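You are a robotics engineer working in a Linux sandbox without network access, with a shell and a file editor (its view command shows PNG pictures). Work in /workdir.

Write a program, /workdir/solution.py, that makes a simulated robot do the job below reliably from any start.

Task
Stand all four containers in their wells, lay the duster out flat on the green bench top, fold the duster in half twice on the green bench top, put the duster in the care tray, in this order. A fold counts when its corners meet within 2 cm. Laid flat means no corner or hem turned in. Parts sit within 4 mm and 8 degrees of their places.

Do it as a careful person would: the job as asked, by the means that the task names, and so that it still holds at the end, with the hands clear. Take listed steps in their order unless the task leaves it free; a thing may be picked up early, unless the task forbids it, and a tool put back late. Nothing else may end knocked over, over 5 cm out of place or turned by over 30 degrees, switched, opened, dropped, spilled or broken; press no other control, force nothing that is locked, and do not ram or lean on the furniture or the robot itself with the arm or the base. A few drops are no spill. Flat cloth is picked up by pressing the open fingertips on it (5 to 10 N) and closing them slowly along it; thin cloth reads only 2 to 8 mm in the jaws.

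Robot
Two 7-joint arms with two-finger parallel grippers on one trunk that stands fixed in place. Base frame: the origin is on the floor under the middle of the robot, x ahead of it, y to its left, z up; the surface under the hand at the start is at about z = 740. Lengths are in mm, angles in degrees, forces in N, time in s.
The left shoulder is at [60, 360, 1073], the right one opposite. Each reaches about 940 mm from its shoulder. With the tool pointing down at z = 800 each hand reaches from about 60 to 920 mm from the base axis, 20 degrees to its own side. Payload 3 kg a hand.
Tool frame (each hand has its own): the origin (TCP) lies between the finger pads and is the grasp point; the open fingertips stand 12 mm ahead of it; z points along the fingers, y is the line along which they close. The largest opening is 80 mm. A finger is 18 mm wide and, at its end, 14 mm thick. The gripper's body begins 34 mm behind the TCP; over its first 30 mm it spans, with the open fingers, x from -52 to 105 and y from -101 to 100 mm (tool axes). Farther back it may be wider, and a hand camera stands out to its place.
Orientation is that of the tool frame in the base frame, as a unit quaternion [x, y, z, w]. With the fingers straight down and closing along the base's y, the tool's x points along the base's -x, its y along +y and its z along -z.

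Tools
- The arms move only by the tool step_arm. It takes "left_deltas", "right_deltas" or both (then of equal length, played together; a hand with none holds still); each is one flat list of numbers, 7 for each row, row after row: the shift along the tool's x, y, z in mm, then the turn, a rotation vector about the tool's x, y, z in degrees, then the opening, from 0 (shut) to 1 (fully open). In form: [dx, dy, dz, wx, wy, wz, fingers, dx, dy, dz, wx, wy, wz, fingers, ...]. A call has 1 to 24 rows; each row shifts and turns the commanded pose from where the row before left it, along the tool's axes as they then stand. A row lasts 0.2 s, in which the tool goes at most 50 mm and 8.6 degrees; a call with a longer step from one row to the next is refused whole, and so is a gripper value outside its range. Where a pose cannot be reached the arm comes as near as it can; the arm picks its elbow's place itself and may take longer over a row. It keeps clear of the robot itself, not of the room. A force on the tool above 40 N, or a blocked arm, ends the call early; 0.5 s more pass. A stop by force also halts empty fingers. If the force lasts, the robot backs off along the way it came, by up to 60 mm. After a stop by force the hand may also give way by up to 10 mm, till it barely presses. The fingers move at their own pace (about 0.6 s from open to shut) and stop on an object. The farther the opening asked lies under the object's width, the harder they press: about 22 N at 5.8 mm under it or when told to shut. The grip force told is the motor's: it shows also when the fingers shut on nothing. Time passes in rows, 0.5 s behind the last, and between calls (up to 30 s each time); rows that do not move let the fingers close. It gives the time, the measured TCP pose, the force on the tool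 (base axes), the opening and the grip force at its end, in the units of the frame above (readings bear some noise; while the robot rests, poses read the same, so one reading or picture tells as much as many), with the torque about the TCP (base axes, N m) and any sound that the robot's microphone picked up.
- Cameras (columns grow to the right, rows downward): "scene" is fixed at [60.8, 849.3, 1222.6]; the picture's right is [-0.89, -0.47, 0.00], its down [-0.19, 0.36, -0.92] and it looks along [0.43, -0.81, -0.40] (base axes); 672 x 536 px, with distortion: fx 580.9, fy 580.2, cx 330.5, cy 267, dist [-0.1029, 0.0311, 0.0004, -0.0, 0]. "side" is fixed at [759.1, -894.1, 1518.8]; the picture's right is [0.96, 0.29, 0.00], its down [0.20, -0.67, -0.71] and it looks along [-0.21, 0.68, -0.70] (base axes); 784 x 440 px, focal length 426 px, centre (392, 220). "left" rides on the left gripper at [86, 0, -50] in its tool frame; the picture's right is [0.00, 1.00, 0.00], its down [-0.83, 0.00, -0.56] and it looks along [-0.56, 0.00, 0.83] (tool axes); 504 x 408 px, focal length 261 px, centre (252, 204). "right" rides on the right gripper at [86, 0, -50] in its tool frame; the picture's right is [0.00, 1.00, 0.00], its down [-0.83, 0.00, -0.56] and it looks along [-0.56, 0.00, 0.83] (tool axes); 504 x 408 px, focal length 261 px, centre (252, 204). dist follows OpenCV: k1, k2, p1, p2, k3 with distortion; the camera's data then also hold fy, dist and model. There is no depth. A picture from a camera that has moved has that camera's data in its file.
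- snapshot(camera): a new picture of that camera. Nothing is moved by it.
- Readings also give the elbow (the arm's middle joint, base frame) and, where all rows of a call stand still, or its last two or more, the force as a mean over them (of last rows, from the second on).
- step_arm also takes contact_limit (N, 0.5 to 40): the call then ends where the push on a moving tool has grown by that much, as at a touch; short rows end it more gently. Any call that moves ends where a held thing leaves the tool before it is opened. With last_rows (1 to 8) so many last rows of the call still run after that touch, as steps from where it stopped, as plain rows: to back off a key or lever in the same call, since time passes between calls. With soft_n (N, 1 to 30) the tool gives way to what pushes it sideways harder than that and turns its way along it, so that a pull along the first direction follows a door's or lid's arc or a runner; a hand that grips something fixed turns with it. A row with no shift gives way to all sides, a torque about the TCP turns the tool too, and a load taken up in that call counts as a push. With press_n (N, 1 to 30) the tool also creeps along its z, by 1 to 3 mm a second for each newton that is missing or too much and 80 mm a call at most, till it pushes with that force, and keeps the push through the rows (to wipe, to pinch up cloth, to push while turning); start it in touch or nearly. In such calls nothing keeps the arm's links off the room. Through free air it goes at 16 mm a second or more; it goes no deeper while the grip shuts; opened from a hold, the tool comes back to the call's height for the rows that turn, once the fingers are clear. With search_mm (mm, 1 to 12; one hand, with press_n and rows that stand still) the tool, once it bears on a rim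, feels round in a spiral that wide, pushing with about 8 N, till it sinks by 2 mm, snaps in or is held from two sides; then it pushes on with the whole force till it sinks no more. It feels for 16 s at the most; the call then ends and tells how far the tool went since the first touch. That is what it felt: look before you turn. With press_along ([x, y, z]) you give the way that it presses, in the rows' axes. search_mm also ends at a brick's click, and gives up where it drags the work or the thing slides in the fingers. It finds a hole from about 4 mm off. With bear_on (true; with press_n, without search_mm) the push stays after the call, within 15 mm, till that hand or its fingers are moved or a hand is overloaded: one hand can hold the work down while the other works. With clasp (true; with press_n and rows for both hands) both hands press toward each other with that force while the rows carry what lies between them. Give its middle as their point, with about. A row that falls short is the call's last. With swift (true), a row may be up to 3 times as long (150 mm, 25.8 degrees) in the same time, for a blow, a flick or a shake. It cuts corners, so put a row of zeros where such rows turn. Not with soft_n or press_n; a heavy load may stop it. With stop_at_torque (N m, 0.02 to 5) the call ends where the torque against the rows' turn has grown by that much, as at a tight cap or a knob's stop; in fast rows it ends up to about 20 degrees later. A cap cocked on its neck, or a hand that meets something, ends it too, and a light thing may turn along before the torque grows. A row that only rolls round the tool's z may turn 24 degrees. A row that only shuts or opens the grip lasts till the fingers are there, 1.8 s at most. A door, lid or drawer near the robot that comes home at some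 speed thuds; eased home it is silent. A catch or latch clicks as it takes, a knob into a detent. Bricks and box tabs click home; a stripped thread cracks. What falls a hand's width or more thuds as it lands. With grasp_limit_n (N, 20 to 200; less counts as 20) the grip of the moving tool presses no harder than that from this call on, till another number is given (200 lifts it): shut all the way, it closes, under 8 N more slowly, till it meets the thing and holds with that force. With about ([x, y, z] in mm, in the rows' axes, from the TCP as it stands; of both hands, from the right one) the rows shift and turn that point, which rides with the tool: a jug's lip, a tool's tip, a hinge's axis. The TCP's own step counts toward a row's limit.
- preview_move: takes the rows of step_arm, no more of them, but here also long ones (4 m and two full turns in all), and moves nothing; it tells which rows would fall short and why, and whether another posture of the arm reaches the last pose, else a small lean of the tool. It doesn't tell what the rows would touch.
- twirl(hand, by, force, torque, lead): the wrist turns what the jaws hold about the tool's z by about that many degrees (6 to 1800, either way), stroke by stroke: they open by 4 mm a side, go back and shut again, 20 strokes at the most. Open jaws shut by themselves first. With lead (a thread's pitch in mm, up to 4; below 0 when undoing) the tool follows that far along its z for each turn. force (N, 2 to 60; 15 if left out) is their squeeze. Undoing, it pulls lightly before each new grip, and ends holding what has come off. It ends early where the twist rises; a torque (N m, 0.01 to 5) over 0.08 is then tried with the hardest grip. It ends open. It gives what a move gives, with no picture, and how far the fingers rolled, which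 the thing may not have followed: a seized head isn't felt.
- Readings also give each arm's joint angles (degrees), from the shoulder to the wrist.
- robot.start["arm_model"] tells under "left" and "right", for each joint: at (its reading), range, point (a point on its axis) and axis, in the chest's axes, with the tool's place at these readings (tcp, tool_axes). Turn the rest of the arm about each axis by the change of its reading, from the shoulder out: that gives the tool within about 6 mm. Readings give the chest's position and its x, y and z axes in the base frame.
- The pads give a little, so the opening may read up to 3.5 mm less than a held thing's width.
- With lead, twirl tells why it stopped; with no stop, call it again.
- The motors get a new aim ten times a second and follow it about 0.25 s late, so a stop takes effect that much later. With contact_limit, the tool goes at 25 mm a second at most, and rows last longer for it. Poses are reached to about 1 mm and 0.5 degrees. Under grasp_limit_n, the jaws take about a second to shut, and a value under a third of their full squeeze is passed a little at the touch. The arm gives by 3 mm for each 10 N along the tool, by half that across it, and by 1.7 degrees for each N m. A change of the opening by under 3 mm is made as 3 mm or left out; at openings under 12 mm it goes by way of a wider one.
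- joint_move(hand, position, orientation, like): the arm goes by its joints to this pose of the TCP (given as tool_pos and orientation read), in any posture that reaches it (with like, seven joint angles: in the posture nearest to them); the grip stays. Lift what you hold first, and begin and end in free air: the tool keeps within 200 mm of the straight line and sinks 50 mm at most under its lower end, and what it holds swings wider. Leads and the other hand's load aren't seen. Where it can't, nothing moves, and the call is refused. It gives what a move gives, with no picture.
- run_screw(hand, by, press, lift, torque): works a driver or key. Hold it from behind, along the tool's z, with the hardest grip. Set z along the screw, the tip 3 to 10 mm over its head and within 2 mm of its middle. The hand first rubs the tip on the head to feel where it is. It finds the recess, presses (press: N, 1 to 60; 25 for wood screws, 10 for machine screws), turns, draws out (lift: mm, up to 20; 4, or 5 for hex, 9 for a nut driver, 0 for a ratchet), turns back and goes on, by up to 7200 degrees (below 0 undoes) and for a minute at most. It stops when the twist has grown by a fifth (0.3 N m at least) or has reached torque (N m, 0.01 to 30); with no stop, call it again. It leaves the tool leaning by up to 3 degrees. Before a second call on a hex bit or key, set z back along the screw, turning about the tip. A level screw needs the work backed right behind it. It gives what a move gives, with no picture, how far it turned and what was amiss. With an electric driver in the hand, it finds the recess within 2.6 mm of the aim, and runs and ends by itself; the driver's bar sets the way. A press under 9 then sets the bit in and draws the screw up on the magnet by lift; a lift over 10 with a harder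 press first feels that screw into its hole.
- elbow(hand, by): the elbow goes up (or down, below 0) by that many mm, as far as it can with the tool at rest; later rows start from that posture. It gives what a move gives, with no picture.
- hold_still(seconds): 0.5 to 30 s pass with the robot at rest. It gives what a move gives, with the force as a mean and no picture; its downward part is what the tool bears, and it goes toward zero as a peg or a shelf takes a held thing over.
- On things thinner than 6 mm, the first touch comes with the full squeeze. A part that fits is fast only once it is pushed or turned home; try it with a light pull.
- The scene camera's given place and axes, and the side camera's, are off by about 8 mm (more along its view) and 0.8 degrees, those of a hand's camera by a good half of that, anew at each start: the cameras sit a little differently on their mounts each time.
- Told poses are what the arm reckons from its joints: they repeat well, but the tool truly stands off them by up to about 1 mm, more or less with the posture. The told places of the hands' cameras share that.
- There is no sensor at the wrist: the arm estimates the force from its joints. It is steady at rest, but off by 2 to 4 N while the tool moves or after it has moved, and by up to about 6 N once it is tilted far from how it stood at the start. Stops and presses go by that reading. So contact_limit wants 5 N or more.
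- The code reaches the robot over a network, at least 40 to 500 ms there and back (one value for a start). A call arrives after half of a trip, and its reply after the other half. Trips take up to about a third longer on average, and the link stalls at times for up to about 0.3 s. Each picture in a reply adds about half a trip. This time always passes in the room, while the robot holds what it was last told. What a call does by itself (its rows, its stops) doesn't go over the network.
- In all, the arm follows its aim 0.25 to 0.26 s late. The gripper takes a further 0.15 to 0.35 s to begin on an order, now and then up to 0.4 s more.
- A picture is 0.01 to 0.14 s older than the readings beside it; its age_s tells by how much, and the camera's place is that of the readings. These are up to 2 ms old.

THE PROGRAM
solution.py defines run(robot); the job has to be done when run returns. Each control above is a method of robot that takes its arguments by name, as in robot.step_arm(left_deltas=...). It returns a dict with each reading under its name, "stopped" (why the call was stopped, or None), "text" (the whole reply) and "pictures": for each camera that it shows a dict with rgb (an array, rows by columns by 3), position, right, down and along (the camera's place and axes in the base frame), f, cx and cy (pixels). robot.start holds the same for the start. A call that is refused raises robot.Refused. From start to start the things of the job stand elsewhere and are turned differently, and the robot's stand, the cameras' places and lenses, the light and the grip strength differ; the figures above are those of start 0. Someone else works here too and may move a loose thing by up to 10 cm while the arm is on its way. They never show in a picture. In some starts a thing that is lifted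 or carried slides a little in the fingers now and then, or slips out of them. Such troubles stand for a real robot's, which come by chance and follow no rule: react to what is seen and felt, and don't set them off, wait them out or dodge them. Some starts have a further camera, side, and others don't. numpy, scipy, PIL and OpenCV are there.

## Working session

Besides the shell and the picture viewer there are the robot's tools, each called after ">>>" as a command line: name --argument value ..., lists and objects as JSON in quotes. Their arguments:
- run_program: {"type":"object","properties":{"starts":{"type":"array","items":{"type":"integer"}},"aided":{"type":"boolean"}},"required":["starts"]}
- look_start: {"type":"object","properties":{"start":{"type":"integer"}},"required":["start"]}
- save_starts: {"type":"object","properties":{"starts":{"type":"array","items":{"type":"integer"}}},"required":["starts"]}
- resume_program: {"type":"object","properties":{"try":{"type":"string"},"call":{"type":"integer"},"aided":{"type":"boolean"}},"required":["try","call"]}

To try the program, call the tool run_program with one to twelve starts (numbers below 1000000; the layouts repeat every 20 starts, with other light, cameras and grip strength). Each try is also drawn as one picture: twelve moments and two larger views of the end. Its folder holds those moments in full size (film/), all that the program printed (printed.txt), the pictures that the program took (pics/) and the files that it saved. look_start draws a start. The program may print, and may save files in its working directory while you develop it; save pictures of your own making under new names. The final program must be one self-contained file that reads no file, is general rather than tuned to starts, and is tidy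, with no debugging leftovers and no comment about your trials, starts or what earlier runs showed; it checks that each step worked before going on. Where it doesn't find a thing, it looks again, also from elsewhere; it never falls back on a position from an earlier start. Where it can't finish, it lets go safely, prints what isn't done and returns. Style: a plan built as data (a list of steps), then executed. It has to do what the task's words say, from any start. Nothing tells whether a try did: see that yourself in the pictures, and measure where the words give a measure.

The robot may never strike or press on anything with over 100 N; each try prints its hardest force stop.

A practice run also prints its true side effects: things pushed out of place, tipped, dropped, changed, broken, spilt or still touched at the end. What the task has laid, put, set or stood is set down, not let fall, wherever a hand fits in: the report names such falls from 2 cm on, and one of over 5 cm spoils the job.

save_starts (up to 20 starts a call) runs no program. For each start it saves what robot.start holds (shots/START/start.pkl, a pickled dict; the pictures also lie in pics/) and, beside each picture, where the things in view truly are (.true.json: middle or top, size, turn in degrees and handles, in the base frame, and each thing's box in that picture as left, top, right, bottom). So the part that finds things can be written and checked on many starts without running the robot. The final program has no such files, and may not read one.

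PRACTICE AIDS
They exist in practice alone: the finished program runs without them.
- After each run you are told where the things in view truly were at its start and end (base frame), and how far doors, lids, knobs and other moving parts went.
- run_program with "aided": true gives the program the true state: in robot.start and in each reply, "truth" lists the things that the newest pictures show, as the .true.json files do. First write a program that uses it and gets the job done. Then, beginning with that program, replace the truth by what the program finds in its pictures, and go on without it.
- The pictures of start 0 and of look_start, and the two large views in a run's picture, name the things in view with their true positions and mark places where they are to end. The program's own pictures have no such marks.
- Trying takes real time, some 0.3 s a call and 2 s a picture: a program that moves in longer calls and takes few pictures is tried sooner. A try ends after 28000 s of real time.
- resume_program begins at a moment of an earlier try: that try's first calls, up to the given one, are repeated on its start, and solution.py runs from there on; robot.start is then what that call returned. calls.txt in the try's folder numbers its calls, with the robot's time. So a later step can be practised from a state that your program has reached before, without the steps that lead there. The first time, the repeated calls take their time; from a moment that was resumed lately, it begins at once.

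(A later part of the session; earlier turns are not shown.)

```bash
cd /workdir; cat src/g_containers.py src/i_plan.py
```

```text
# ---------------------------------------------------------------- standing the containers in their wells

@dataclass
class Grasp:
    hand: str
    pose: Pose
    width: float
    landing: Rotation       # the hand's attitude, but for its yaw, when it sets the container down
    stands: bool            # whether the container will stand then
    merit: float

    @property
    def upright(self):
        return self.stands and self.landing.apply(-UP)[2] > 0.999


def at_ease(hand, pose):
    """Whether the arm gets there without stretching, folding up or twisting its wrist to the stop."""
    wrist = pose.place - pose.attitude.apply([0, 0, WRIST])
    return (WRIST_FOLDED < stretch(hand, pose) < WRIST_REACH - 10 and wrist[0] > 200 and SIDE[hand] * wrist[1] > -290
            and abs(yaw_of(hand, pose.attitude) - YAW_MIDDLE[hand]) < 140)


def merit(job, hand, pose, obstacles):
    """How good a pose is to come down to from above; -inf if it will not do."""
    if not (at_ease(hand, pose) and at_ease(hand, pose.shifted(UP * HOVER))):
        return -np.inf
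    room = min(job.clearance(pose.shifted(UP * height), obstacles) for height in (0, 30, 60))
    return min(room, 20) - abs(yaw_of(hand, pose.attitude) - YAW_MIDDLE[hand] / 2) / 40 if room > 4 else -np.inf


def standing_grips(container, seen):
    """(pose, width, landing attitude, stands then, bonus) for a container that stands."""
    width = 2 * container.slice(container.grip_height - FINGERTIP, container.height).radius
    for pitch, yaw in product((0, 12, 21, 29), range(0, 360, 15)):
        yield Pose(seen.foot + seen.axis * container.grip_height, attitude(yaw, pitch), width + 24), width, attitude(0, pitch), True, -pitch


def lying_grips(container, seen):
    """The same for one that lies: a grip that will stand it up, and others that can only move it."""
    width, level, yaw = 2 * container.radius, seen.middle(container)[2] - container.radius, heading(seen.axis)
    pitch, along, height = container.lying_grip
    if abs(seen.axis[2]) < 0.12:
        yield Pose(at(seen.foot + seen.axis * along, level + height), attitude(yaw, pitch), width + 24), width, attitude(0, pitch + 90), True, 40
    fingertips = list(product((-9, 9), (-width / 2 - 22, width / 2 + 22), [FINGERTIP]))
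    for half, pitch, roll, along in product((0, 180), (-26, -14, 0, 9, 18), (-16, -8, 0, 8, 16), (18, 30, 42)):
        landing = attitude(0, pitch) * turn("x", roll)
        back = max(2.5 - container.radius - landing.apply(fingertips)[:, 2].min(), 0) / landing.apply(-UP)[2]
        rotation = turn("z", yaw + half) * landing
        if back < 9:
            pose = Pose(seen.foot + seen.axis * along - rotation.apply(UP * back), rotation, width + 16)
            yield pose, width, landing, False, -np.hypot(pitch, roll) - abs(along - 30) / 3
    middle = at(seen.middle(container), level + max(container.radius, 15))
    for quarter in (90, -90) * (container.height < FULL_OPENING - 16):
        yield Pose(middle, attitude(yaw + quarter), container.height + 16), container.height, attitude(), False, -30


def grasps(job, container, scene):
    """The ways to take hold of a container that keep clear of everything else, the best first."""
    seen = scene[container]
    obstacles = job.obstacles(item for item in scene.items() if item[0] != container)
    body = surface(container, seen.foot, seen.axis)
    found = [Grasp(hand, pose, *rest, bonus + merit(job, hand, pose, obstacles) + 12 * (hand == "right") + job.chance.uniform(0, 1))
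             for pose, *rest, bonus in (standing_grips if seen.stands else lying_grips)(container, seen)
             if rest[-1] or job.clearance(pose, body) > 2 for hand in HANDS]
    return sorted((grasp for grasp in found if grasp.merit > -np.inf), key=lambda grasp: -grasp.merit)


def sightings(job, view, container, floor):
    """What may be the container in this picture, leaving out the ones that are in their wells."""
    return [seen for seen in guesses(view, container, floor)
            if seen.match > 0.4 and all(norm(job.well(other) - seen.foot[:2]) > 24 for other in job.stowed)]


def sight(job, view, container):
    """The container in this picture, on the bench or in the tray's bed; None if it does not show."""
    for floor in (BENCH_Z, TRAY_FLOOR):
        seen = max(sightings(job, view, container, floor), key=lambda seen: seen.match, default=None)
        if seen is None or job.tray.distance(seen.foot) > 0:
            break
    return seen


def inspect(job, container, seen):
    """Look closely, from two places, at a container that lies or is hard to make out."""
    middle = seen.middle(container)[:2]
    hand = "left" if middle[1] > 40 else "right"
    job.park(OTHER[hand])
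    views = [job.look(hand, middle + [0, aside], 245) for aside in (-65, 65)]
    floors = (BENCH_Z, TRAY_FLOOR, TRAY_TOP) if job.tray.distance(middle) < 40 else (BENCH_Z,)
    return settle_on(views, container, [seen, *(other for view, floor in product(views, floors) for other in sightings(job, view, container, floor))])


def see_containers(job, wanted):
    """Where the containers that are still out stand or lie, and the pictures that this took."""
    missing = [container for container in CONTAINERS if container not in job.stowed]
    scene, views = {}, []
    middle, edge = job.middle_y(200), job.end - 200
    for hand, inward, y in (("left", 250, edge), ("left", 100, edge), ("right", 250, middle), ("left", 420, edge),
                            ("right", 200, job.tray.middle[1]), ("right", 420, middle), ("right", 80, middle)):
        job.park(OTHER[hand])
        views.append(job.look(hand, [job.front + inward, y], 440))
        for container in missing:
            seen = sight(job, views[-1], container)
            if seen and (container not in scene or seen.match > scene[container].match):
                scene[container] = seen
        sure = [container for container in scene if scene[container].match > 0.65]
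        if wanted in sure and (len(sure) == len(missing) or len(views) > 2):
            break
    if wanted in scene and (scene[wanted].match < 0.8 or not scene[wanted].stands):
        scene[wanted] = inspect(job, wanted, scene[wanted])
    job.scene = {container: seen for container, seen in scene.items() if seen.match > 0.5}
    if wanted not in job.scene:
        raise Setback(f"the {wanted.name} is not in sight")
    return job.scene, views


def can_stand_up(job, container, seen, obstacles):
    """Whether a hand can right the container that lies so, even if it should lie a little askew."""
    poses = [next(lying_grips(container, replace(seen, axis=turn("z", skew).apply(seen.axis))))[0] for skew in (-12, 12)]
    return any(all(merit(job, hand, pose, obstacles) > 4 for pose in poses) for hand in HANDS)


def set_down_pose(job, grasp, container, scene, views):
    """A hand pose that leaves the container on a free piece of bench, handy for the right hand."""
    seen, hand = scene[container], grasp.hand
    others = [item for item in scene.items() if item[0] != container]
    obstacles = job.obstacles(others)
    foot_in_hand, axis_in_hand = grasp.pose.attitude.inv().apply([seen.foot - grasp.pose.place, seen.axis])
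    spots = np.array(list(product(np.arange(job.front + 70, job.wall - 130, 20), np.arange(-200, job.end - 70, 20))))
    ring = np.array([radius * towards(angle) for radius in (0, 20, 38, 55) for angle in range(0, 360, 30)])
    free = np.zeros(len(spots))
    for view in views:
        pixels = view.project(at(spots[:, None] + ring, BENCH_Z))
        free = np.maximum(free, ((view.sample(view.masks["bench"], pixels) > 0.5) & view.shows(pixels)).mean(1))
    gap = np.min([job.tray.distance(spots)] + [norm(spots - other.foot[:2]) for _, other in others], 0)
    remote = np.maximum(norm(spots - SHOULDER["right"][:2]) - 680, 0)
    worth = 600 * free + np.minimum(gap, 140) - remote - norm(spots - [job.front + 170, 50]) / 10
    for spot in spots[np.argsort(-worth)][:min(250, np.sum((free > 0.95) & (gap > 50)))]:
        poses = []
        for yaw in range(0, 360, 15):
            rotation = turn("z", yaw) * grasp.landing
            axis, fingers = rotation.apply([axis_in_hand, UP])
            foot = at(spot, BENCH_Z) if grasp.stands else at(spot, BENCH_Z + container.radius) - axis * 30
            outward = fingers[2] < -0.94 or unit(fingers[:2]) @ unit(spot - SHOULDER[hand][:2]) > 0.5
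            if outward and (grasp.stands or can_stand_up(job, container, Sighting(at(foot, BENCH_Z + container.radius), unit(at(axis, 0)), 1), obstacles)):
                poses.append(Pose(foot - rotation.apply(foot_in_hand), rotation, grasp.pose.opening))
        merits = [merit(job, hand, pose, obstacles) for pose in poses]
        if max(merits, default=-np.inf) > -np.inf:
            return poses[np.argmax(merits)]
    return None


def shift(job, container, options, scene, views):
    """Move the container to a free piece of bench, standing it up if the grip allows."""
    for grasp in options[:6]:
        pose = set_down_pose(job, grasp, container, scene, views)
        if pose:
            pick_up(job, grasp, container, scene[container])
            set_down(job, grasp.hand, container, pose)
            return
    raise Setback(f"there is no free place for the {container.name}")


def pick_up(job, grasp, container, seen):
    """Look again from just above, take hold and lift.

    Gives the pose in which the hand closed, and where the camera saw the container's foot then, in tool axes.
    """
    hand = grasp.hand
    job.park(OTHER[hand])
    job.travel({hand: grasp.pose.shifted(UP * HOVER)}, rest=1)
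    close = find_again(job.picture(hand), container, seen)
    if close.match < max(seen.match - 0.25, 0.45) or norm(close.foot - seen.foot) > 20 or close.axis @ seen.axis < 0.95:
        raise Setback(f"the {container.name} is not where it was")
    swing = turn("z", 0 if seen.stands else heading(close.axis) - heading(seen.axis))
    pose = Pose(close.foot + swing.apply(grasp.pose.place - seen.foot), swing * grasp.pose.attitude, grasp.pose.opening)
    job.go(hand, pose.shifted(UP * 65), step=30)
    if job.touch(hand, pose.place - job.place(hand), 9) and norm(job.place(hand) - pose.place) > 5:
        raise Setback(f"something is in the way of the {container.name}")
    job.go(hand, Pose(opening=0), rest=1)
    if abs(job.width(hand) - grasp.width) > 4:
        job.go(hand, Pose(opening=pose.opening), rest=2)
        raise Setback(f"the fingers missed the {container.name}")
    foot, closed = close.foot, job.pose(hand)
    if close.stands:
        foot = at(fit_container(job.picture(hand), container, lambda xy: (at(xy, foot[2]), UP), foot[:2], [2, 2], FOOT)[0], foot[2])
    job.go(hand, Pose(at(pose.place, CARRY_Z + container.grip_height)), step=25)
    return pose, closed.attitude.inv().apply(foot - closed.place)


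def let_off(job, hand, opening, height):
    """Open the fingers, turn them a little in case the container clings to a pad, and rise to this height."""
    job.go(hand, Pose(opening=opening), rest=3)
    pose = job.pose(hand)
    job.go(hand, Pose(pose.place - UP, turn("z", 12) * pose.attitude), pose, rest=1)
    job.go(hand, Pose(at(pose.place, height)), step=30, rest=1)


def clings(view, container):
    return view.masks[container.colour][FINGER_ROW + 20:, 130:-130].mean() > 0.03


def set_down(job, hand, container, pose):
    for _ in range(3):
        job.travel({hand: replace(pose.shifted(UP * HOVER), opening=0)}, job.place(hand)[2])
        job.go(hand, Pose(pose.place + UP * 25), step=30, rest=1)
        job.touch(hand, -UP * 29)
        let_off(job, hand, pose.opening, pose.place[2] + HOVER)
        if not clings(job.picture(hand), container):
            return
        job.go(hand, Pose(opening=0), rest=2)
    raise Setback(f"the {container.name} clings to the fingers")


def held_foot(job, view, container, seat):
    """Where the foot of the container in the right hand is; it may have slid since it sat at seat."""
    hand = job.pose("right")
    foot, axis = hand.place + hand.attitude.apply(seat), hand.attitude.apply(-UP)
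    slid, match = fit_container(view, container, lambda slid: (foot - axis * slid[0], axis), [0], [8], FOOT)
    if match < 0.5:
        raise Setback(f"the {container.name} does not sit right in the fingers")
    return foot - axis * slid[0]


def insert(job, container, seat):
    """Bring the container over its well, aim by a picture that shows both, and feel it down to the bottom."""
    for _ in range(3):
        above = Pose(at(job.well(container), CARRY_Z + container.grip_height), attitude(job.tray.angle + 90), 0)
        job.travel({"right": above}, above.place[2], rest=1)
        view = job.picture("right")
        if job.track_tray(view) < 10:
            break
    for height in (30, 12, 12):
        offset = at(job.well(container), TRAY_TOP + height) - held_foot(job, view, container, seat)
        aim = Pose(job.place("right") + offset, above.attitude)
        job.go("right", aim, step=25, rest=2)
        if norm(offset[:2]) < 5 and height < 30:
            break
        view = job.picture("right")
        job.track_tray(view)
    bottom = aim.place[2] - height - (TRAY_TOP - TRAY_FLOOR)
    job.touch("right", at(aim.place, bottom - 6) - job.place("right"))
    if job.place("right")[2] > bottom + 6:
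        job.play({"right": [job.pose("right")] * 6}, press_n=8, search_mm=5)
        if job.place("right")[2] < bottom + 16:
            job.play({"right": [job.pose("right")] * 8}, press_n=8, soft_n=3)
    if job.place("right")[2] > bottom + 6 or not job.holds("right"):
        job.go("right", Pose(at(job.place("right"), above.place[2])), step=25)
        raise Setback(f"the {container.name} did not go into its well")
    let_off(job, "right", job.width("right") + 17, above.place[2])
    view = job.picture("right")
    if clings(view, container):
        job.go("right", Pose(opening=0), rest=2)
        raise Setback(f"the {container.name} clings to the fingers")
    if not stands_in_well(job, view, container):
        raise Setback(f"the {container.name} is not seen in its well")


def stands_in_well(job, view, container):
    showing = container.slice(TRAY_TOP - TRAY_FLOOR, container.height)
    return colour_match(view, showing, at(job.well(container), TRAY_FLOOR + job.tray.lift), UP) > 0.4


def uncover(job, container):
    """Draw the duster away from a container that has fallen onto it or rolled under it."""
    cloth = job.see_duster()
    xy = job.scene[container].middle(container)[:2] if container in job.scene else job.chance.choice(cloth.outline)
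    if cloth.depth(xy[None])[0] < 1 and norm(cloth.outline - xy).min() > container.height / 2:
        return
    away = np.array([np.sign(cloth.middle[0] - xy[0]), 0])
    for distance, angle, hand in product((55, 75, 95), (0, 40, -40, 80, -80), HANDS):
        ridge = towards(heading(away) + angle)
        for spot in cloth.pinches(xy + ridge * distance, ridge, 10):
            if can_pinch(job, {hand: spot}, job.scene.items()):
                job.park(OTHER[hand])
                pinch(job, {hand: spot})
                goal = np.clip(spot[0] + away * 120, (job.front + 70, -np.inf), (job.wall - 120, np.inf))
                job.go(hand, Pose(at(spot[0], BENCH_Z + 90)), Pose(at(goal, BENCH_Z + 90)), Pose(at(goal, BENCH_Z + 45)), step=15)
                release(job, [hand])
                return


def stow(job, container):
    """Stand one container in its well; first right it, bring it near or move a neighbour away, as needed."""
    for _ in range(6):
        scene, views = see_containers(job, container)
        distances = {other: norm(seen.foot - scene[container].foot) for other, seen in scene.items()}
        nearest = sorted((other for other in scene if distances[other] < 200), key=distances.get)
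        taken, options = next(((other, options) for other in nearest if (options := grasps(job, other, scene))), (None, None))
        if taken is None:
            raise Setback(f"there is no room to take the {container.name}")
        direct = [grasp for grasp in options if grasp.hand == "right" and grasp.upright]
        if taken == container and direct:
            break
        shift(job, taken, options, scene, views)
    else:
        raise Setback(f"the {container.name} could not be brought within reach")

    origin, seat = pick_up(job, direct[0], container, scene[container])
    for tries_left in (2, 1, 0):
        try:
            insert(job, container, seat)
            break
        except Setback:
            if not job.holds("right"):
                raise
            if not tries_left:
                set_down(job, "right", container, origin)
                raise
    job.stowed.append(container)


# ---------------------------------------------------------------- the plan

@dataclass(frozen=True)
class Step:
    what: str
    do: Callable            # does the step and checks it; raises Setback if it did not work
    tries: int
    remedy: Callable = None     # is done before every other new try


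FLATTEN = Step("lay the duster flat", flatten, 30)
PLAN = [
    Step("survey the bench", survey, 2),
    *(Step(f"stand the {container.name} in its well", partial(stow, container=container), 14, partial(uncover, container=container))
      for container in CONTAINERS),
    FLATTEN,
    Step("fold the duster in half", fold_in_half, 6),
    Step("fold the duster in half again", fold_again, 6),
    Step("put the duster in the tray", lay_in_tray, 5),
    Step("check the wells and take the hands away", withdraw, 1),
]


def run(robot):
    job, setbacks, index = Job(robot), Counter(), 0
    while index < len(PLAN):
        step = PLAN[index]
        try:
            if step.remedy and setbacks[step] and setbacks[step] % 2 == 0:
                step.remedy(job)
            step.do(job)
            print(f"done: {step.what}")
            index += 1
        except (Setback, robot.Refused) as trouble:
            print(f"setback in '{step.what}': {trouble}")
            with suppress(Setback, robot.Refused):
                job.let_go()
            setbacks[step] += 1
            if setbacks[step] >= step.tries:
                print("not done: " + "; ".join(step.what for step in PLAN[index:]))
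                return
            if isinstance(trouble, Unfolded):
                index = PLAN.index(FLATTEN)
```

```bash
cd /workdir; cat dev/tail.py; tail -15 solution.py
```

```text
# ================================================================ DEV TAIL
import os, json, time, traceback, pickle, sys
from PIL import Image
np.set_printoptions(precision=1, suppress=True, linewidth=220)
_LOG = open("log.txt", "a", buffering=1); _J = [None]; _T = {}; _T0 = time.time(); _last = {}
FULL = {'wax stick': 'wax stick', 'grease tub': 'grease tub', 'polish pot': 'metal polish pot', 'oil bottle': 'light oil bottle'}
def log(*a): print(f"{_J[0].reading.get('clock', 0):5.0f} #{_last.get('n', 0)}", *a, file=_LOG)
def _wrap(owner, name, after=None, before=None):
    f = owner[name] if isinstance(owner, dict) else getattr(owner, name)
    def g(*a, **k):
        if before: before(*a, **k)
        r = f(*a, **k)
        if after:
            try: after(r, *a, **k)
            except Exception as e: log("logerr", name, repr(e))
        return r
    owner.__setitem__(name, g) if isinstance(owner, dict) else setattr(owner, name, g)
G = globals()
def _call(r, job, tool, **k):
    _last['n'] = _last.get('n', 0) + 1
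    for t in r.get('truth') or []: _T[t['name'] + ('_top' if 'top' in t else '')] = t
    if r.get('stopped') and 'as much as was asked' not in r['stopped']: log('  STOP', r['stopped'][:110], job.place('left'), job.place('right'))
    if tool == 'snapshot':
        p = dict(r['pictures'][k['camera']]); Image.fromarray(p.pop('rgb')).save(f"s{_last['n']:03d}.png")
        pickle.dump((p, k['camera'], job.mounts, job.tints, r.get('truth')), open(f"s{_last['n']:03d}.pkl", 'wb'))
    if tool in ('joint_move', 'elbow'): log('  ', tool, k['hand'], r[k['hand'] + '_joint angles'], job.place(k['hand']))
    if 'out of reach' in r.get('text', ''): log('  REACH', [l[:170] for l in r['text'].split('\n') if 'out of reach' in l], *[f"{job.place(h).round()} q {np.round(job.reading[h + '_joint angles']).astype(int)}" for h in HANDS])
    if r.get('sound'): log('  sound', r['sound'])
    if time.time() - _T0 > LIMIT: raise KeyboardInterrupt
_wrap(Arms, 'call', _call)
_wrap(Job, '__init__', lambda r, job, robot: _J.__setitem__(0, job))
def dtruth():
    d = _T.get('duster')
    if not d: return ''
    C = np.array(d['own_corners']); s = norm(C - np.roll(C, -1, 0))
    return f"T {' '.join('(%d,%d,%d)' % tuple(c) for c in C - [0, 0, 740])} sides {s.round()} max {norm(C[:, None] - C).max():.0f} open {d['lies_open']} top {d['top_z'] - 740:.0f}"
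_n = [0]
def plan_picture(view, cloth, tag):
    c = (cloth.outline.min(0) + cloth.outline.max(0)) / 2
    X, Y = np.meshgrid(c[0] + np.arange(220, -220, -1.), c[1] + np.arange(220, -220, -1.), indexing='ij')
    uv = view.project(at(np.stack([X, Y], -1), 742)).astype(np.float32)
    im = cv2.remap(view.rgb, uv[..., 0] - .5, uv[..., 1] - .5, cv2.INTER_LINEAR).clip(0, 255).astype(np.uint8)
    px = lambda q: (int(round(c[1] + 220 - q[1])), int(round(c[0] + 220 - q[0])))
    for k in cloth.corners(): cv2.circle(im, px(cloth.outline[k]), 6, (0, 0, 255), 1)
    if 'duster' in _T:
        for i, q in enumerate(_T['duster']['own_corners']): cv2.circle(im, px(q), 2, (255, 0, 0), -1)
    _n[0] += 1; cv2.putText(im, f"{_n[0]} {tag} t{_J[0].reading['clock']:.0f}", (4, 434), 0, .6, (255, 255, 255), 1)
    Image.fromarray(im).save(f"d{_n[0]:02d}.png")
def _cloth(r, cloth, view, z=742):
    tag = [f.name for f in traceback.extract_stack() if f.name not in ('g', '_cloth', '__init__', 'see_duster')][-1]
    plan_picture(view, cloth, tag); b = cloth.box(0)
    pickle.dump(cloth.outline, open(f"o{_n[0]:02d}.pkl", "wb"))
    log(f"cloth {_n[0]} {tag} whole {int(cloth.whole)} area {cloth.area / 316 ** 2:.2f} L {b.lengths} W {b.widths} ang {b.angle:.1f} stray {b.stray:.1f} blunt {b.blunt:.1f} hems {len(cloth.hems())} near {b.corners[[0, 3], 0] - _J[0].front}", dtruth())
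_wrap(Cloth, '__init__', _cloth)
def _survey(job):
    log('survey front %.1f end %.1f wall %.1f' % (job.front, job.end, job.wall), 'tray', job.tray.middle, round(job.tray.angle, 2), 'T', _T.get('care tray', {}).get('centre'), 'mounts', *[m.round(2).tolist() for m in job.mounts.values()])
def _sight(r, job, view, c):
    t = _T.get(FULL[c.name], {})
    if r: log(f"  sight {c.name} {r.foot} {'' if r.stands else 'LYING %.0f' % heading(r.axis)} {r.match:.2f} T {t.get('centre')} {t.get('tilt') or ''}")
    else: log('  sight', c.name, 'none', t.get('centre'))
_wrap(G, 'sight', _sight)
_wrap(G, 'pick_up', lambda r, job, g, c, s: log('  picked w', job.width(g.hand)), lambda job, g, c, s: log('pick', c.name, g.hand, g.pose.place, 'yaw %.0f' % yaw_of(g.hand, g.pose.attitude), 'lean %.0f' % np.degrees(np.arccos(min(1,-g.pose.attitude.apply(UP)[2]))), g.stands, 'merit %.0f' % g.merit))
_wrap(G, 'set_down', lambda r, job, h, c, p: log('  set down', p.place, 'yaw %.0f' % yaw_of(h, p.attitude)))
def _held(r, job, view, c, seat):
    t = _T.get(FULL[c.name], {})
    log('  held seat', seat, 'foot-tcp', r - job.place('right'), 'mid', r + UP * c.height / 2, 'T', t.get('centre'), t.get('tilt'), 'well', job.well(c), 'lift %.1f' % job.tray.lift, 'share %.2f' % _last['share'])
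_wrap(G, 'held_foot', _held)
_wrap(G, 'fit_tray', lambda r, *a: _last.__setitem__('share', r[1]))
_wrap(Arms, 'touch', lambda r, job, h, s, f=6: log('  touch', r, job.place(h), job.reading[h + '_contact_force']))
_wrap(G, 'stands_in_well', lambda r, job, v, c: log('  in well', c.name, r, _T.get(FULL[c.name], {}).get('centre'), _T.get(FULL[c.name], {}).get('tilt'), 'tray', _T.get('care tray', {}).get('centre')))
_wrap(G, 'pinch', lambda r, job, s: log('  pinched', [job.width(h) for h in s]), lambda job, s: log('pinch', {h: (q.round().tolist(), round(heading(r))) for h, (q, r) in s.items()}))
_wrap(G, 'lay', None, lambda job, way, span, *a: log('lay', way, 'span %.0f' % span, rel((job.place('left') + job.place('right')) / 2)))
def rel(p):
    d = _T.get('duster'); return str((np.array(d['own_corners']) - p).round().astype(int).tolist()).replace(' ', '') if d else None
_wrap(G, 'see_hanging', lambda r, job, h: log('hang', h, 'L %.0f' % (job.place(h) - lowest(r))[2], 'tip', lowest(r) - job.place(h), 'wid', [np.ptp(layer(r, lowest(r)[2] + k), axis=0)[:2].astype(int).tolist() for k in (60, 70, 80)], rel(job.place(h))))
_wrap(G, 'take_in_air', lambda r, job, h, spot: log('  air', h, r, job.width(h), rel(spot), 'q', np.round(job.reading[h + '_joint angles']).astype(int)))
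_wrap(G, 'scoop', lambda r, job, hs, t: log('  scooped', [job.width(h) for h in hs]))
_wrap(G, 'slide', None, lambda job, c, *r: log('slide', c[0], '->', c[-1]))
_wrap(G, 'silhouette', lambda r, job, h: log('  sil yaw %.0f' % yaw_of(h, job.pose(h).attitude), [int(np.ptp(layer(r, lowest(r)[2] + k)[:, 0])) for k in (30, 50, 75)], rel(job.place(h))))
_print = print
def print(*a, **k):
    if k: return _print(*a, **k)
    log('==', *a)
    if a[0].startswith('done'): _last['done'] = a[0][6:40]
    else:
        _last['sb'] = _last.get('sb', 0) + 1
        if _last['sb'] >= MAXSB: raise KeyboardInterrupt
def _state(job):
    with open('state.pkl', 'ab') as f: pickle.dump((_last['n'], {k: getattr(job, k) for k in ('mounts', 'tints', 'front', 'end', 'wall', 'duster_at', 'packet_angle')}, (job.tray.middle, job.tray.angle), len(job.stowed)), f)
for _i, _s in enumerate(PLAN):
    def _do(job, f=_s.do, i=_i):
        f(job)
        if i == 0: _survey(job)
        _state(job)
    object.__setattr__(_s, 'do', _do)
def resume(folder, done):
    """begin after so many finished steps of that try"""
    with open(f'/workdir/runs/{folder}/state.pkl', 'rb') as f: st = [pickle.load(f) for _ in range(done)][-1]
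    def setup(r, job, robot):
        vars(job).update(st[1]); job.tray = Tray(*st[2]); job.stowed = list(CONTAINERS[:st[3]]); _last['n'] = st[0]
    _wrap(Job, '__init__', setup)
    done_first = [True]
    for s in PLAN[:done]:
        def skip(job, f=s.do, k=[0]):
            k[0] += 1
            if k[0] > 1: f(job)
        object.__setattr__(s, 'do', skip)
_run = run
def run(robot):
    try: _run(robot)
    except KeyboardInterrupt: _print('TIME')
    except Exception: log(traceback.format_exc()); _print(traceback.format_exc()[-100:])
    _print(f"last done: {_last.get('done')}; setbacks {_last.get('sb', 0)}; end {_J[0].reading['clock']:.0f}s real {time.time() - _T0:.0f}s cpu {time.process_time():.0f}")
LIMIT = 3000; MAXSB = 8
_move = Arms.move
def _mv(job, ways, *a, **k):
    try: _move(job, ways, *a, **k)
    except Setback as e:
        if 'short' in str(e): log('  SHORT', job.reading['text'][:900].replace('\n', ' | '))
        raise
Arms.move = _mv
def load_state(job, folder, done):
    with open(f'/workdir/runs/{folder}/state.pkl', 'rb') as f: st = [pickle.load(f) for _ in range(done)][-1]
    vars(job).update(st[1]); job.tray = Tray(*st[2]); job.stowed = list(CONTAINERS[:st[3]])
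def st(job, tag=''):
    log(tag, *[f"{h[0]} {job.place(h).round(1)} F {job.reading[h + '_contact_force']} w {job.width(h)} q {np.round(job.reading[h + '_joint angles']).astype(int)}" for h in HANDS])
def _tr(c):
    t = _T.get(FULL[c.name], {}); return f"T {t.get('centre')} tilt {t.get('tilt')}"
_wrap(G, 'inspect', lambda r, job, c, s: log(f"  inspect {c.name} mid {r.middle(c)} axis {r.axis.round(2).tolist()} m {r.match:.2f}", _tr(c)))
_wrap(G, 'find_again', lambda r, v, c, s: log(f"  again {c.name} mid {r.middle(c)} m {r.match:.2f} was {s.match:.2f}", _tr(c)))
_wrap(G, 'find_again', lambda r, v, c, s: log(f"  again {c.name} mid {r.middle(c)} m {r.match:.2f} was {s.match:.2f}", _tr(c)))
LIMIT=2400; MAXSB=30
_dropped = set(); _ins = insert
def insert(job, c, seat):
    if c.name in _dropped: return _ins(job, c, seat)
    _dropped.add(c.name)
    rng = np.random.default_rng(int(abs(job.front * 1000 + job.place('right')[0] * 77)))
    kind = rng.choice(['rim', 'block', 'duster', 'bed'], p=[.35, .25, .3, .1])
    d = _T.get('duster')
    xy = {'rim': job.tray.spot([rng.uniform(-40, 140), 120 + rng.uniform(-35, 35)]), 'block': job.tray.spot([rng.uniform(70, 140), rng.uniform(-110, 110)]),
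          'bed': job.tray.spot([rng.uniform(-40, 70), rng.uniform(-80, 90)]), 'duster': np.array(d['centre'][:2]) + rng.uniform(-70, 70, 2)}[kind]
    p = Pose(at(xy, CARRY_Z + c.grip_height), attitude(job.tray.angle + 90, rng.uniform(-6, 6)), 0)
    job.travel({'right': p}, p.place[2], rest=1); job.go('right', Pose(opening=80), rest=4)
    log('DROP', c.name, kind, xy); raise Setback('dropped on purpose')
PLAN[5:] = [PLAN[-1]]
```

>>> run_program --starts '[40,41,42,43,44,45,46,47,48,49,50,51]' --aided true

```text
start 40: the program ran to its end; ended at 1354 s after 689 calls; force stops 0; side effects: none; picture: runs/083_start40/film.png
truly, at the start (base frame, mm): light oil bottle middle [456.0, 219.0, 790.0], turned 82.0 degrees; metal polish pot middle [644.0, 215.0, 766.0], turned 172.0 degrees; grease tub middle [714.0, 143.0, 770.0], turned -115.0 degrees; wax stick middle [619.0, 290.0, 771.0], turned -155.0 degrees; duster middle [683.0, -21.0, 762.0], its own corners [[680.0, -34.0, 741.0], [673.0, 83.0, 741.0], [684.0, 33.0, 828.0], [671.0, -164.0, 743.0]], 22% lying open; green bench top top [660.0, -35.0, 740.0], turned 90.0 degrees; care tray top [554.0, -350.0, 748.0], turned 90.0 degrees; light switch rocker middle [934.0, 250.0, 1193.0], turned to 7.0 degrees (shut -7.0, open 7.0); care tray middle [585.0, -350.0, 754.0], turned -90.0 degrees
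truly, at the end (base frame, mm): light oil bottle middle [456.0, 219.0, 790.0], turned 82.0 degrees; metal polish pot middle [552.0, 56.0, 766.0], turned 5.0 degrees; grease tub middle [701.0, -388.0, 778.0], turned -113.0 degrees; wax stick middle [701.0, -441.0, 779.0], turned -61.0 degrees; duster middle [470.0, -84.0, 755.0], its own corners [[516.0, -95.0, 747.0], [527.0, 28.0, 741.0], [374.0, -56.0, 665.0], [455.0, -154.0, 741.0]], 24% lying open; green bench top top [660.0, -35.0, 740.0], turned 90.0 degrees; care tray top [554.0, -350.0, 748.0], turned 90.0 degrees; care tray middle [585.0, -350.0, 754.0], turned -90.0 degrees
truly, parts that move: light switch rocker turns from -7 (shut) to 7 (open) degrees: 7 at the start, 7 to 7 on the way, 7 at the end; door lever turns from 0 (shut) to 40 (open) degrees: -0 at the start, -0 to -0 on the way, -0 at the end
last done: stand the grease tub in its well; setbacks 19; end 1354s real 1013s cpu 59

start 41: the program ran to its end; ended at 785 s after 405 calls; force stops 0; side effects: none; picture: runs/083_start41/film.png
truly, at the start (base frame, mm): light oil bottle middle [851.0, -31.0, 790.0], turned 176.0 degrees; metal polish pot middle [637.0, 99.0, 766.0], turned 54.0 degrees; grease tub middle [544.0, 158.0, 770.0], turned -142.0 degrees; wax stick middle [774.0, 178.0, 771.0], turned 126.0 degrees; duster middle [619.0, -190.0, 760.0], its own corners [[599.0, -209.0, 741.0], [644.0, -82.0, 760.0], [607.0, -130.0, 815.0], [544.0, -329.0, 741.0]], 28% lying open; green bench top top [710.0, -185.0, 740.0], turned 90.0 degrees; care tray top [604.0, -500.0, 748.0], turned 90.0 degrees; light switch rocker middle [983.0, 100.0, 1193.0], turned to 7.0 degrees (shut -7.0, open 7.0); care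 tray middle [635.0, -500.0, 754.0], turned -90.0 degrees
truly, at the end (base frame, mm): light oil bottle middle [851.0, -31.0, 790.0], turned 176.0 degrees; metal polish pot middle [637.0, 99.0, 766.0], turned 54.0 degrees; grease tub middle [662.0, -407.0, 763.0], turned -90.0 degrees; wax stick middle [750.0, -590.0, 779.0], turned -136.0 degrees; duster middle [619.0, -190.0, 760.0], its own corners [[599.0, -209.0, 741.0], [644.0, -82.0, 760.0], [607.0, -130.0, 815.0], [544.0, -329.0, 741.0]], 28% lying open; green bench top top [710.0, -185.0, 740.0], turned 90.0 degrees; care tray top [604.0, -500.0, 748.0], turned 90.0 degrees; care tray middle [635.0, -500.0, 754.0], turned -90.0 degrees
truly, parts that move: light switch rocker turns from -7 (shut) to 7 (open) degrees: 7 at the start, 7 to 7 on the way, 7 at the end; door lever turns from 0 (shut) to 40 (open) degrees: -0 at the start, -0 to -0 on the way, -0 at the end
last done: stand the wax stick in its well; setbacks 19; end 785s real 562s cpu 57

start 42: the program ran to its end; ended at 490 s after 251 calls; force stops 0; side effects: none; picture: runs/083_start42/film.png
truly, at the start (base frame, mm): light oil bottle middle [724.0, 92.0, 790.0], turned 89.0 degrees; metal polish pot middle [738.0, 249.0, 766.0], turned 177.0 degrees; grease tub middle [628.0, 368.0, 770.0], turned -148.0 degrees; wax stick middle [849.0, 319.0, 771.0], turned 95.0 degrees; duster middle [623.0, -22.0, 762.0], its own corners [[635.0, -32.0, 741.0], [619.0, 79.0, 759.0], [557.0, -14.0, 764.0], [560.0, -130.0, 741.0]], 25% lying open; green bench top top [710.0, -85.0, 740.0], turned 90.0 degrees; care tray top [604.0, -400.0, 748.0], turned 90.0 degrees; care tray middle [635.0, -400.0, 754.0],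 turned -90.0 degrees
truly, at the end (base frame, mm): light oil bottle middle [724.0, 92.0, 790.0], turned 89.0 degrees; metal polish pot middle [738.0, 249.0, 766.0], turned 177.0 degrees; grease tub middle [628.0, 368.0, 770.0], turned -148.0 degrees; wax stick middle [697.0, -307.0, 771.0], turned 47.0 degrees; duster middle [623.0, -22.0, 762.0], its own corners [[635.0, -32.0, 741.0], [619.0, 79.0, 759.0], [557.0, -14.0, 764.0], [560.0, -130.0, 741.0]], 25% lying open; green bench top top [710.0, -85.0, 740.0], turned 90.0 degrees; care tray top [604.0, -400.0, 748.0], turned 90.0 degrees; care tray middle [635.0, -400.0, 754.0], turned -90.0 degrees
truly, parts that move: light switch rocker turns from -7 (shut) to 7 (open) degrees: 7 at the start, 7 to 7 on the way, 7 at the end; door lever turns from 0 (shut) to 40 (open) degrees: -0 at the start, -0 to -0 on the way, -0 at the end
last done: survey the bench; setbacks 15; end 490s real 332s cpu 34

start 43: the program ran to its end; ended at 918 s after 445 calls; force stops 0; side effects: none; picture: runs/083_start43/film.png
truly, at the start (base frame, mm): light oil bottle middle [431.0, 213.0, 790.0], turned 125.0 degrees; metal polish pot middle [565.0, 245.0, 766.0], turned 54.0 degrees; grease tub middle [511.0, 173.0, 770.0], turned 51.0 degrees; wax stick middle [492.0, 292.0, 771.0], turned 92.0 degrees; duster middle [537.0, -42.0, 763.0], its own corners [[534.0, -47.0, 741.0], [532.0, 65.0, 741.0], [566.0, -43.0, 794.0], [541.0, -186.0, 741.0]], 20% lying open; green bench top top [610.0, -35.0, 740.0], turned 90.0 degrees; care tray top [504.0, -350.0, 748.0], turned 90.0 degrees; light switch rocker middle [884.0, 250.0, 1193.0], turned to 7.0 degrees (shut -7.0, open 7.0); care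 tray middle [535.0, -350.0, 754.0], turned -90.0 degrees
truly, at the end (base frame, mm): light oil bottle middle [650.0, -265.0, 798.0], turned -92.0 degrees; metal polish pot middle [651.0, -326.0, 774.0], turned 52.0 degrees; grease tub middle [651.0, -389.0, 778.0], turned -158.0 degrees; wax stick middle [651.0, -441.0, 779.0], turned -22.0 degrees; duster middle [544.0, -49.0, 753.0], its own corners [[528.0, -49.0, 741.0], [531.0, 81.0, 743.0], [583.0, -38.0, 756.0], [531.0, -189.0, 741.0]], 24% lying open; green bench top top [610.0, -35.0, 740.0], turned 90.0 degrees; care tray top [504.0, -350.0, 748.0], turned 90.0 degrees; care tray middle [535.0, -350.0, 754.0], turned -90.0 degrees
truly, parts that move: light switch rocker turns from -7 (shut) to 7 (open) degrees: 7 at the start, 7 to 7 on the way, 7 at the end; door lever turns from 0 (shut) to 40 (open) degrees: -0 at the start, -0 to -0 on the way, -0 at the end
last done: check the wells and take the hands; setbacks 11; end 918s real 664s cpu 42

start 44: the program ran to its end; ended at 422 s after 250 calls; force stops 0; side effects: none; picture: runs/083_start44/film.png
truly, at the start (base frame, mm): light oil bottle middle [764.0, 28.0, 790.0], turned -125.0 degrees; metal polish pot middle [679.0, 310.0, 766.0], turned -30.0 degrees; grease tub middle [585.0, 169.0, 770.0], turned 25.0 degrees; wax stick middle [575.0, 346.0, 771.0], turned -132.0 degrees; duster middle [690.0, -43.0, 760.0], its own corners [[676.0, -68.0, 741.0], [673.0, 65.0, 742.0], [662.0, -49.0, 817.0], [657.0, -174.0, 741.0]], 23% lying open; green bench top top [660.0, -35.0, 740.0], turned 90.0 degrees; care tray top [554.0, -350.0, 748.0], turned 90.0 degrees; light switch rocker middle [934.0, 250.0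, 1193.0], turned to 7.0 degrees (shut -7.0, open 7.0); care tray middle [585.0, -350.0, 754.0], turned -90.0 degrees
truly, at the end (base frame, mm): light oil bottle middle [764.0, 28.0, 790.0], turned -125.0 degrees; metal polish pot middle [679.0, 310.0, 766.0], turned -30.0 degrees; grease tub middle [585.0, 169.0, 770.0], turned 25.0 degrees; wax stick middle [611.0, -267.0, 760.0], turned -62.0 degrees; duster middle [690.0, -43.0, 760.0], its own corners [[676.0, -68.0, 741.0], [673.0, 65.0, 742.0], [662.0, -49.0, 817.0], [657.0, -174.0, 741.0]], 23% lying open; green bench top top [660.0, -35.0, 740.0], turned 90.0 degrees; care tray top [554.0, -350.0, 748.0], turned 90.0 degrees; care tray middle [585.0, -350.0, 754.0], turned -90.0 degrees
truly, parts that move: light switch rocker turns from -7 (shut) to 7 (open) degrees: 7 at the start, 7 to 7 on the way, 7 at the end; door lever turns from 0 (shut) to 40 (open) degrees: -0 at the start, -0 to -0 on the way, -0 at the end
last done: survey the bench; setbacks 15; end 422s real 306s cpu 35

start 45: the program ran to its end; ended at 733 s after 404 calls; force stops 0; side effects: none; picture: runs/083_start45/film.png
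truly, at the start (base frame, mm): light oil bottle middle [650.0, 103.0, 790.0], turned 170.0 degrees; metal polish pot middle [525.0, 107.0, 766.0], turned 38.0 degrees; grease tub middle [454.0, 193.0, 770.0], turned -146.0 degrees; wax stick middle [626.0, 253.0, 771.0], turned 136.0 degrees; duster middle [581.0, -127.0, 760.0], its own corners [[589.0, -156.0, 741.0], [545.0, -22.0, 756.0], [478.0, -142.0, 755.0], [600.0, -272.0, 741.0]], 29% lying open; green bench top top [610.0, -85.0, 740.0], turned 90.0 degrees; care tray top [504.0, -400.0, 748.0], turned 90.0 degrees; care tray middle [535.0, -400.0, 754.0], turned -90.0 degrees; light switch rocker middle [883.0, 200.0, 1193.0], turned to 7.0 degrees (shut -7.0, open 7.0)
truly, at the end (base frame, mm): light oil bottle middle [650.0, -314.0, 798.0], turned 180.0 degrees; metal polish pot middle [651.0, -375.0, 774.0], turned -179.0 degrees; grease tub middle [651.0, -438.0, 778.0], turned -57.0 degrees; wax stick middle [651.0, -490.0, 779.0], turned -54.0 degrees; duster middle [559.0, -122.0, 762.0], its own corners [[550.0, -152.0, 741.0], [561.0, -13.0, 753.0], [472.0, -89.0, 741.0], [484.0, -242.0, 743.0]], 24% lying open; green bench top top [610.0, -85.0, 740.0], turned 90.0 degrees; care tray top [504.0, -400.0, 748.0], turned 90.0 degrees; care tray middle [535.0, -400.0, 754.0], turned -90.0 degrees
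truly, parts that move: light switch rocker turns from -7 (shut) to 7 (open) degrees: 7 at the start, 7 to 7 on the way, 7 at the end; door lever turns from 0 (shut) to 40 (open) degrees: -0 at the start, -0 to -0 on the way, -0 at the end
last done: check the wells and take the hands; setbacks 6; end 733s real 540s cpu 40

start 46: the program ran to its end; ended at 397 s after 237 calls; force stops 0; side effects: none; picture: runs/083_start46/film.png
truly, at the start (base frame, mm): light oil bottle middle [471.0, 353.0, 790.0], turned -15.0 degrees; metal polish pot middle [719.0, 236.0, 766.0], turned 93.0 degrees; grease tub middle [542.0, 301.0, 770.0], turned 130.0 degrees; wax stick middle [667.0, 89.0, 771.0], turned 21.0 degrees; duster middle [531.0, -43.0, 762.0], its own corners [[536.0, -38.0, 741.0], [556.0, 53.0, 742.0], [479.0, 22.0, 797.0], [476.0, -145.0, 741.0]], 25% lying open; green bench top top [560.0, -35.0, 740.0], turned 90.0 degrees; care tray top [454.0, -350.0, 748.0], turned 90.0 degrees; care tray middle [485.0, -350.0, 754.0], turned -90.0 degrees; light switch rocker middle [834.0, 250.0, 1193.0], turned to 7.0 degrees (shut -7.0, open 7.0)
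truly, at the end (base frame, mm): light oil bottle middle [471.0, 353.0, 790.0], turned -15.0 degrees; metal polish pot middle [719.0, 236.0, 766.0], turned 93.0 degrees; grease tub middle [542.0, 301.0, 770.0], turned 130.0 degrees; wax stick middle [602.0, -336.0, 773.0], turned 90.0 degrees; duster middle [531.0, -43.0, 762.0], its own corners [[536.0, -38.0, 741.0], [556.0, 53.0, 742.0], [479.0, 22.0, 797.0], [476.0, -145.0, 741.0]], 25% lying open; green bench top top [560.0, -35.0, 740.0], turned 90.0 degrees; care tray top [454.0, -350.0, 748.0], turned 90.0 degrees; care tray middle [485.0, -350.0, 754.0], turned -90.0 degrees
truly, parts that move: light switch rocker turns from -7 (shut) to 7 (open) degrees: 7 at the start, 7 to 7 on the way, 7 at the end; door lever turns from 0 (shut) to 40 (open) degrees: -0 at the start, -0 to -0 on the way, -0 at the end
last done: survey the bench; setbacks 15; end 397s real 280s cpu 32

start 47: the program ran to its end; ended at 1861 s after 774 calls; force stops 0; side effects: none; picture: runs/083_start47/film.png
truly, at the start (base frame, mm): light oil bottle middle [576.0, 304.0, 790.0], turned 157.0 degrees; metal polish pot middle [477.0, 134.0, 766.0], turned -112.0 degrees; grease tub middle [718.0, 325.0, 770.0], turned 40.0 degrees; wax stick middle [462.0, 318.0, 771.0], turned 144.0 degrees; duster middle [722.0, 7.0, 760.0], its own corners [[716.0, -11.0, 741.0], [654.0, 99.0, 761.0], [659.0, -18.0, 784.0], [776.0, -126.0, 741.0]], 25% lying open; green bench top top [660.0, -35.0, 740.0], turned 90.0 degrees; care tray top [554.0, -350.0, 748.0], turned 90.0 degrees; care tray middle [585.0, -350.0, 754.0], turned -90.0 degrees; light switch rocker middle [934.0, 250.0, 1193.0], turned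 to 7.0 degrees (shut -7.0, open 7.0)
truly, at the end (base frame, mm): light oil bottle middle [699.0, -265.0, 798.0], turned 90.0 degrees; metal polish pot middle [699.0, -327.0, 774.0], turned 168.0 degrees; grease tub middle [699.0, -389.0, 778.0], turned -157.0 degrees; wax stick middle [699.0, -441.0, 779.0], turned 62.0 degrees; duster middle [724.0, -3.0, 753.0], its own corners [[703.0, -10.0, 742.0], [667.0, 112.0, 761.0], [670.0, -93.0, 742.0], [781.0, -127.0, 741.0]], 27% lying open; green bench top top [660.0, -35.0, 740.0], turned 90.0 degrees; care tray top [552.0, -349.0, 748.0], turned 90.0 degrees; care tray middle [583.0, -349.0, 754.0], turned -90.0 degrees
truly, parts that move: light switch rocker turns from -7 (shut) to 7 (open) degrees: 7 at the start, 7 to 7 on the way, 7 at the end; door lever turns from 0 (shut) to 40 (open) degrees: -0 at the start, -0 to -0 on the way, -0 at the end
last done: check the wells and take the hands; setbacks 15; end 1860s real 1169s cpu 67

start 48: the program ran to its end; ended at 1191 s after 606 calls; force stops 0; side effects: none; picture: runs/083_start48/film.png
truly, at the start (base frame, mm): light oil bottle middle [502.0, 114.0, 790.0], turned -48.0 degrees; metal polish pot middle [508.0, 230.0, 766.0], turned 151.0 degrees; grease tub middle [682.0, 308.0, 770.0], turned -42.0 degrees; wax stick middle [722.0, 165.0, 771.0], turned -157.0 degrees; duster middle [681.0, -52.0, 761.0], its own corners [[685.0, -46.0, 741.0], [701.0, 64.0, 762.0], [615.0, -30.0, 765.0], [614.0, -166.0, 741.0]], 25% lying open; green bench top top [710.0, -35.0, 740.0], turned 90.0 degrees; care tray top [604.0, -350.0, 748.0], turned 90.0 degrees; care tray middle [635.0, -350.0, 754.0], turned -90.0 degrees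; light switch rocker middle [984.0, 250.0, 1193.0], turned to 7.0 degrees (shut -7.0, open 7.0)
truly, at the end (base frame, mm): light oil bottle middle [976.0, -407.0, 757.0], turned 178.0 degrees; metal polish pot middle [751.0, -325.0, 774.0], turned 12.0 degrees; grease tub middle [750.0, -389.0, 778.0], turned -62.0 degrees; wax stick middle [750.0, -440.0, 779.0], turned -14.0 degrees; duster middle [676.0, -49.0, 755.0], its own corners [[680.0, -35.0, 742.0], [697.0, 71.0, 765.0], [604.0, -25.0, 746.0], [619.0, -171.0, 741.0]], 27% lying open; green bench top top [710.0, -35.0, 740.0], turned 90.0 degrees; care tray top [604.0, -350.0, 748.0], turned 90.0 degrees; care tray middle [635.0, -350.0, 754.0], turned -90.0 degrees
truly, parts that move: light switch rocker turns from -7 (shut) to 7 (open) degrees: 7 at the start, 7 to 7 on the way, 7 at the end; door lever turns from 0 (shut) to 40 (open) degrees: -0 at the start, -0 to -0 on the way, -0 at the end
last done: stand the polish pot in its well; setbacks 20; end 1191s real 785s cpu 64

start 49: the program ran to its end; ended at 766 s after 394 calls; force stops 0; side effects: none; picture: runs/083_start49/film.png
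truly, at the start (base frame, mm): light oil bottle middle [607.0, 134.0, 790.0], turned 134.0 degrees; metal polish pot middle [459.0, 112.0, 766.0], turned -66.0 degrees; grease tub middle [557.0, 300.0, 770.0], turned 41.0 degrees; wax stick middle [574.0, 221.0, 771.0], turned 73.0 degrees; duster middle [534.0, -99.0, 764.0], its own corners [[530.0, -96.0, 741.0], [477.0, 2.0, 760.0], [475.0, -70.0, 821.0], [551.0, -222.0, 741.0]], 24% lying open; green bench top top [610.0, -85.0, 740.0], turned 90.0 degrees; care tray top [504.0, -400.0, 748.0], turned 90.0 degrees; light switch rocker middle [884.0, 200.0, 1193.0], turned to 7.0 degrees (shut -7.0, open 7.0); care tray middle [535.0, -400.0, 754.0], turned -90.0 degrees
truly, at the end (base frame, mm): light oil bottle middle [650.0, -315.0, 798.0], turned -112.0 degrees; metal polish pot middle [651.0, -375.0, 774.0], turned 71.0 degrees; grease tub middle [651.0, -438.0, 778.0], turned 8.0 degrees; wax stick middle [652.0, -489.0, 779.0], turned 9.0 degrees; duster middle [534.0, -99.0, 757.0], its own corners [[526.0, -102.0, 741.0], [484.0, 16.0, 763.0], [479.0, -53.0, 792.0], [534.0, -211.0, 741.0]], 25% lying open; green bench top top [610.0, -85.0, 740.0], turned 90.0 degrees; care tray top [504.0, -400.0, 748.0], turned 90.0 degrees; care tray middle [535.0, -400.0, 754.0], turned -90.0 degrees
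truly, parts that move: light switch rocker turns from -7 (shut) to 7 (open) degrees: 7 at the start, 7 to 7 on the way, 7 at the end; door lever turns from 0 (shut) to 40 (open) degrees: -0 at the start, -0 to -0 on the way, -0 at the end
last done: check the wells and take the hands; setbacks 5; end 766s real 563s cpu 33

start 50: the program ran to its end; ended at 779 s after 417 calls; force stops 0; side effects: none; picture: runs/083_start50/film.png
truly, at the start (base frame, mm): light oil bottle middle [566.0, 318.0, 790.0], turned 95.0 degrees; metal polish pot middle [846.0, 339.0, 766.0], turned 124.0 degrees; grease tub middle [640.0, 208.0, 770.0], turned -62.0 degrees; wax stick middle [588.0, 207.0, 771.0], turned 99.0 degrees; duster middle [719.0, -20.0, 766.0], its own corners [[724.0, -31.0, 741.0], [698.0, 59.0, 741.0], [686.0, 35.0, 830.0], [701.0, -147.0, 741.0]], 22% lying open; care tray top [654.0, -350.0, 748.0], turned 90.0 degrees
truly, at the end (base frame, mm): light oil bottle middle [566.0, 318.0, 790.0], turned 95.0 degrees; metal polish pot middle [846.0, 339.0, 766.0], turned 124.0 degrees; grease tub middle [1033.0, -321.0, 755.0], turned 4.0 degrees; wax stick middle [801.0, -439.0, 779.0], turned -60.0 degrees; duster middle [718.0, -20.0, 765.0], its own corners [[724.0, -31.0, 741.0], [699.0, 58.0, 741.0], [681.0, 46.0, 806.0], [701.0, -148.0, 741.0]], 23% lying open; green bench top top [760.0, -35.0, 740.0], turned 90.0 degrees; care tray top [654.0, -350.0, 748.0], turned 90.0 degrees
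truly, parts that move: light switch rocker turns from -7 (shut) to 7 (open) degrees: 7 at the start, 7 to 7 on the way, 7 at the end; door lever turns from 0 (shut) to 40 (open) degrees: -0 at the start, -0 to -0 on the way, -0 at the end
last done: stand the wax stick in its well; setbacks 16; end 779s real 550s cpu 44

start 51: the program ran to its end; ended at 964 s after 458 calls; force stops 0; side effects: none; picture: runs/083_start51/film.png
truly, at the start (base frame, mm): light oil bottle middle [458.0, 221.0, 790.0], turned 30.0 degrees; metal polish pot middle [669.0, 98.0, 766.0], turned 154.0 degrees; grease tub middle [362.0, 103.0, 770.0], turned 163.0 degrees; wax stick middle [516.0, 335.0, 771.0], turned 111.0 degrees; duster middle [474.0, -82.0, 761.0], its own corners [[478.0, -98.0, 741.0], [426.0, 14.0, 745.0], [416.0, -124.0, 751.0], [546.0, -225.0, 741.0]], 27% lying open; green bench top top [510.0, -85.0, 740.0], turned 90.0 degrees; care tray top [404.0, -400.0, 748.0], turned 90.0 degrees; light switch rocker middle [783.0, 200.0, 1193.0], turned to 7.0 degrees (shut -7.0, open 7.0); care tray middle [435.0, -400.0, 754.0], turned -90.0 degrees; door lever middle [822.0, 562.0, 1021.0], turned to -0.0 degrees (shut 0.0, open 40.0)
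truly, at the end (base frame, mm): light oil bottle middle [552.0, -314.0, 798.0], turned 164.0 degrees; metal polish pot middle [552.0, -377.0, 774.0], turned 116.0 degrees; grease tub middle [551.0, -437.0, 778.0], turned 34.0 degrees; wax stick middle [552.0, -489.0, 779.0], turned -180.0 degrees; duster middle [480.0, -84.0, 754.0], its own corners [[472.0, -95.0, 741.0], [435.0, 34.0, 764.0], [401.0, -122.0, 744.0], [549.0, -233.0, 741.0]], 30% lying open; green bench top top [510.0, -85.0, 740.0], turned 90.0 degrees; care tray top [404.0, -400.0, 748.0], turned 90.0 degrees; care tray middle [435.0, -400.0, 754.0], turned -90.0 degrees; door lever middle [822.0, 562.0, 1021.0], turned to -0.0 degrees (shut 0.0, open 40.0)
truly, parts that move: light switch rocker turns from -7 (shut) to 7 (open) degrees: 7 at the start, 7 to 7 on the way, 7 at the end; door lever turns from 0 (shut) to 40 (open) degrees: -0 at the start, -0 to -0 on the way, -0 at the end
last done: check the wells and take the hands; setbacks 8; end 963s real 692s cpu 39
```

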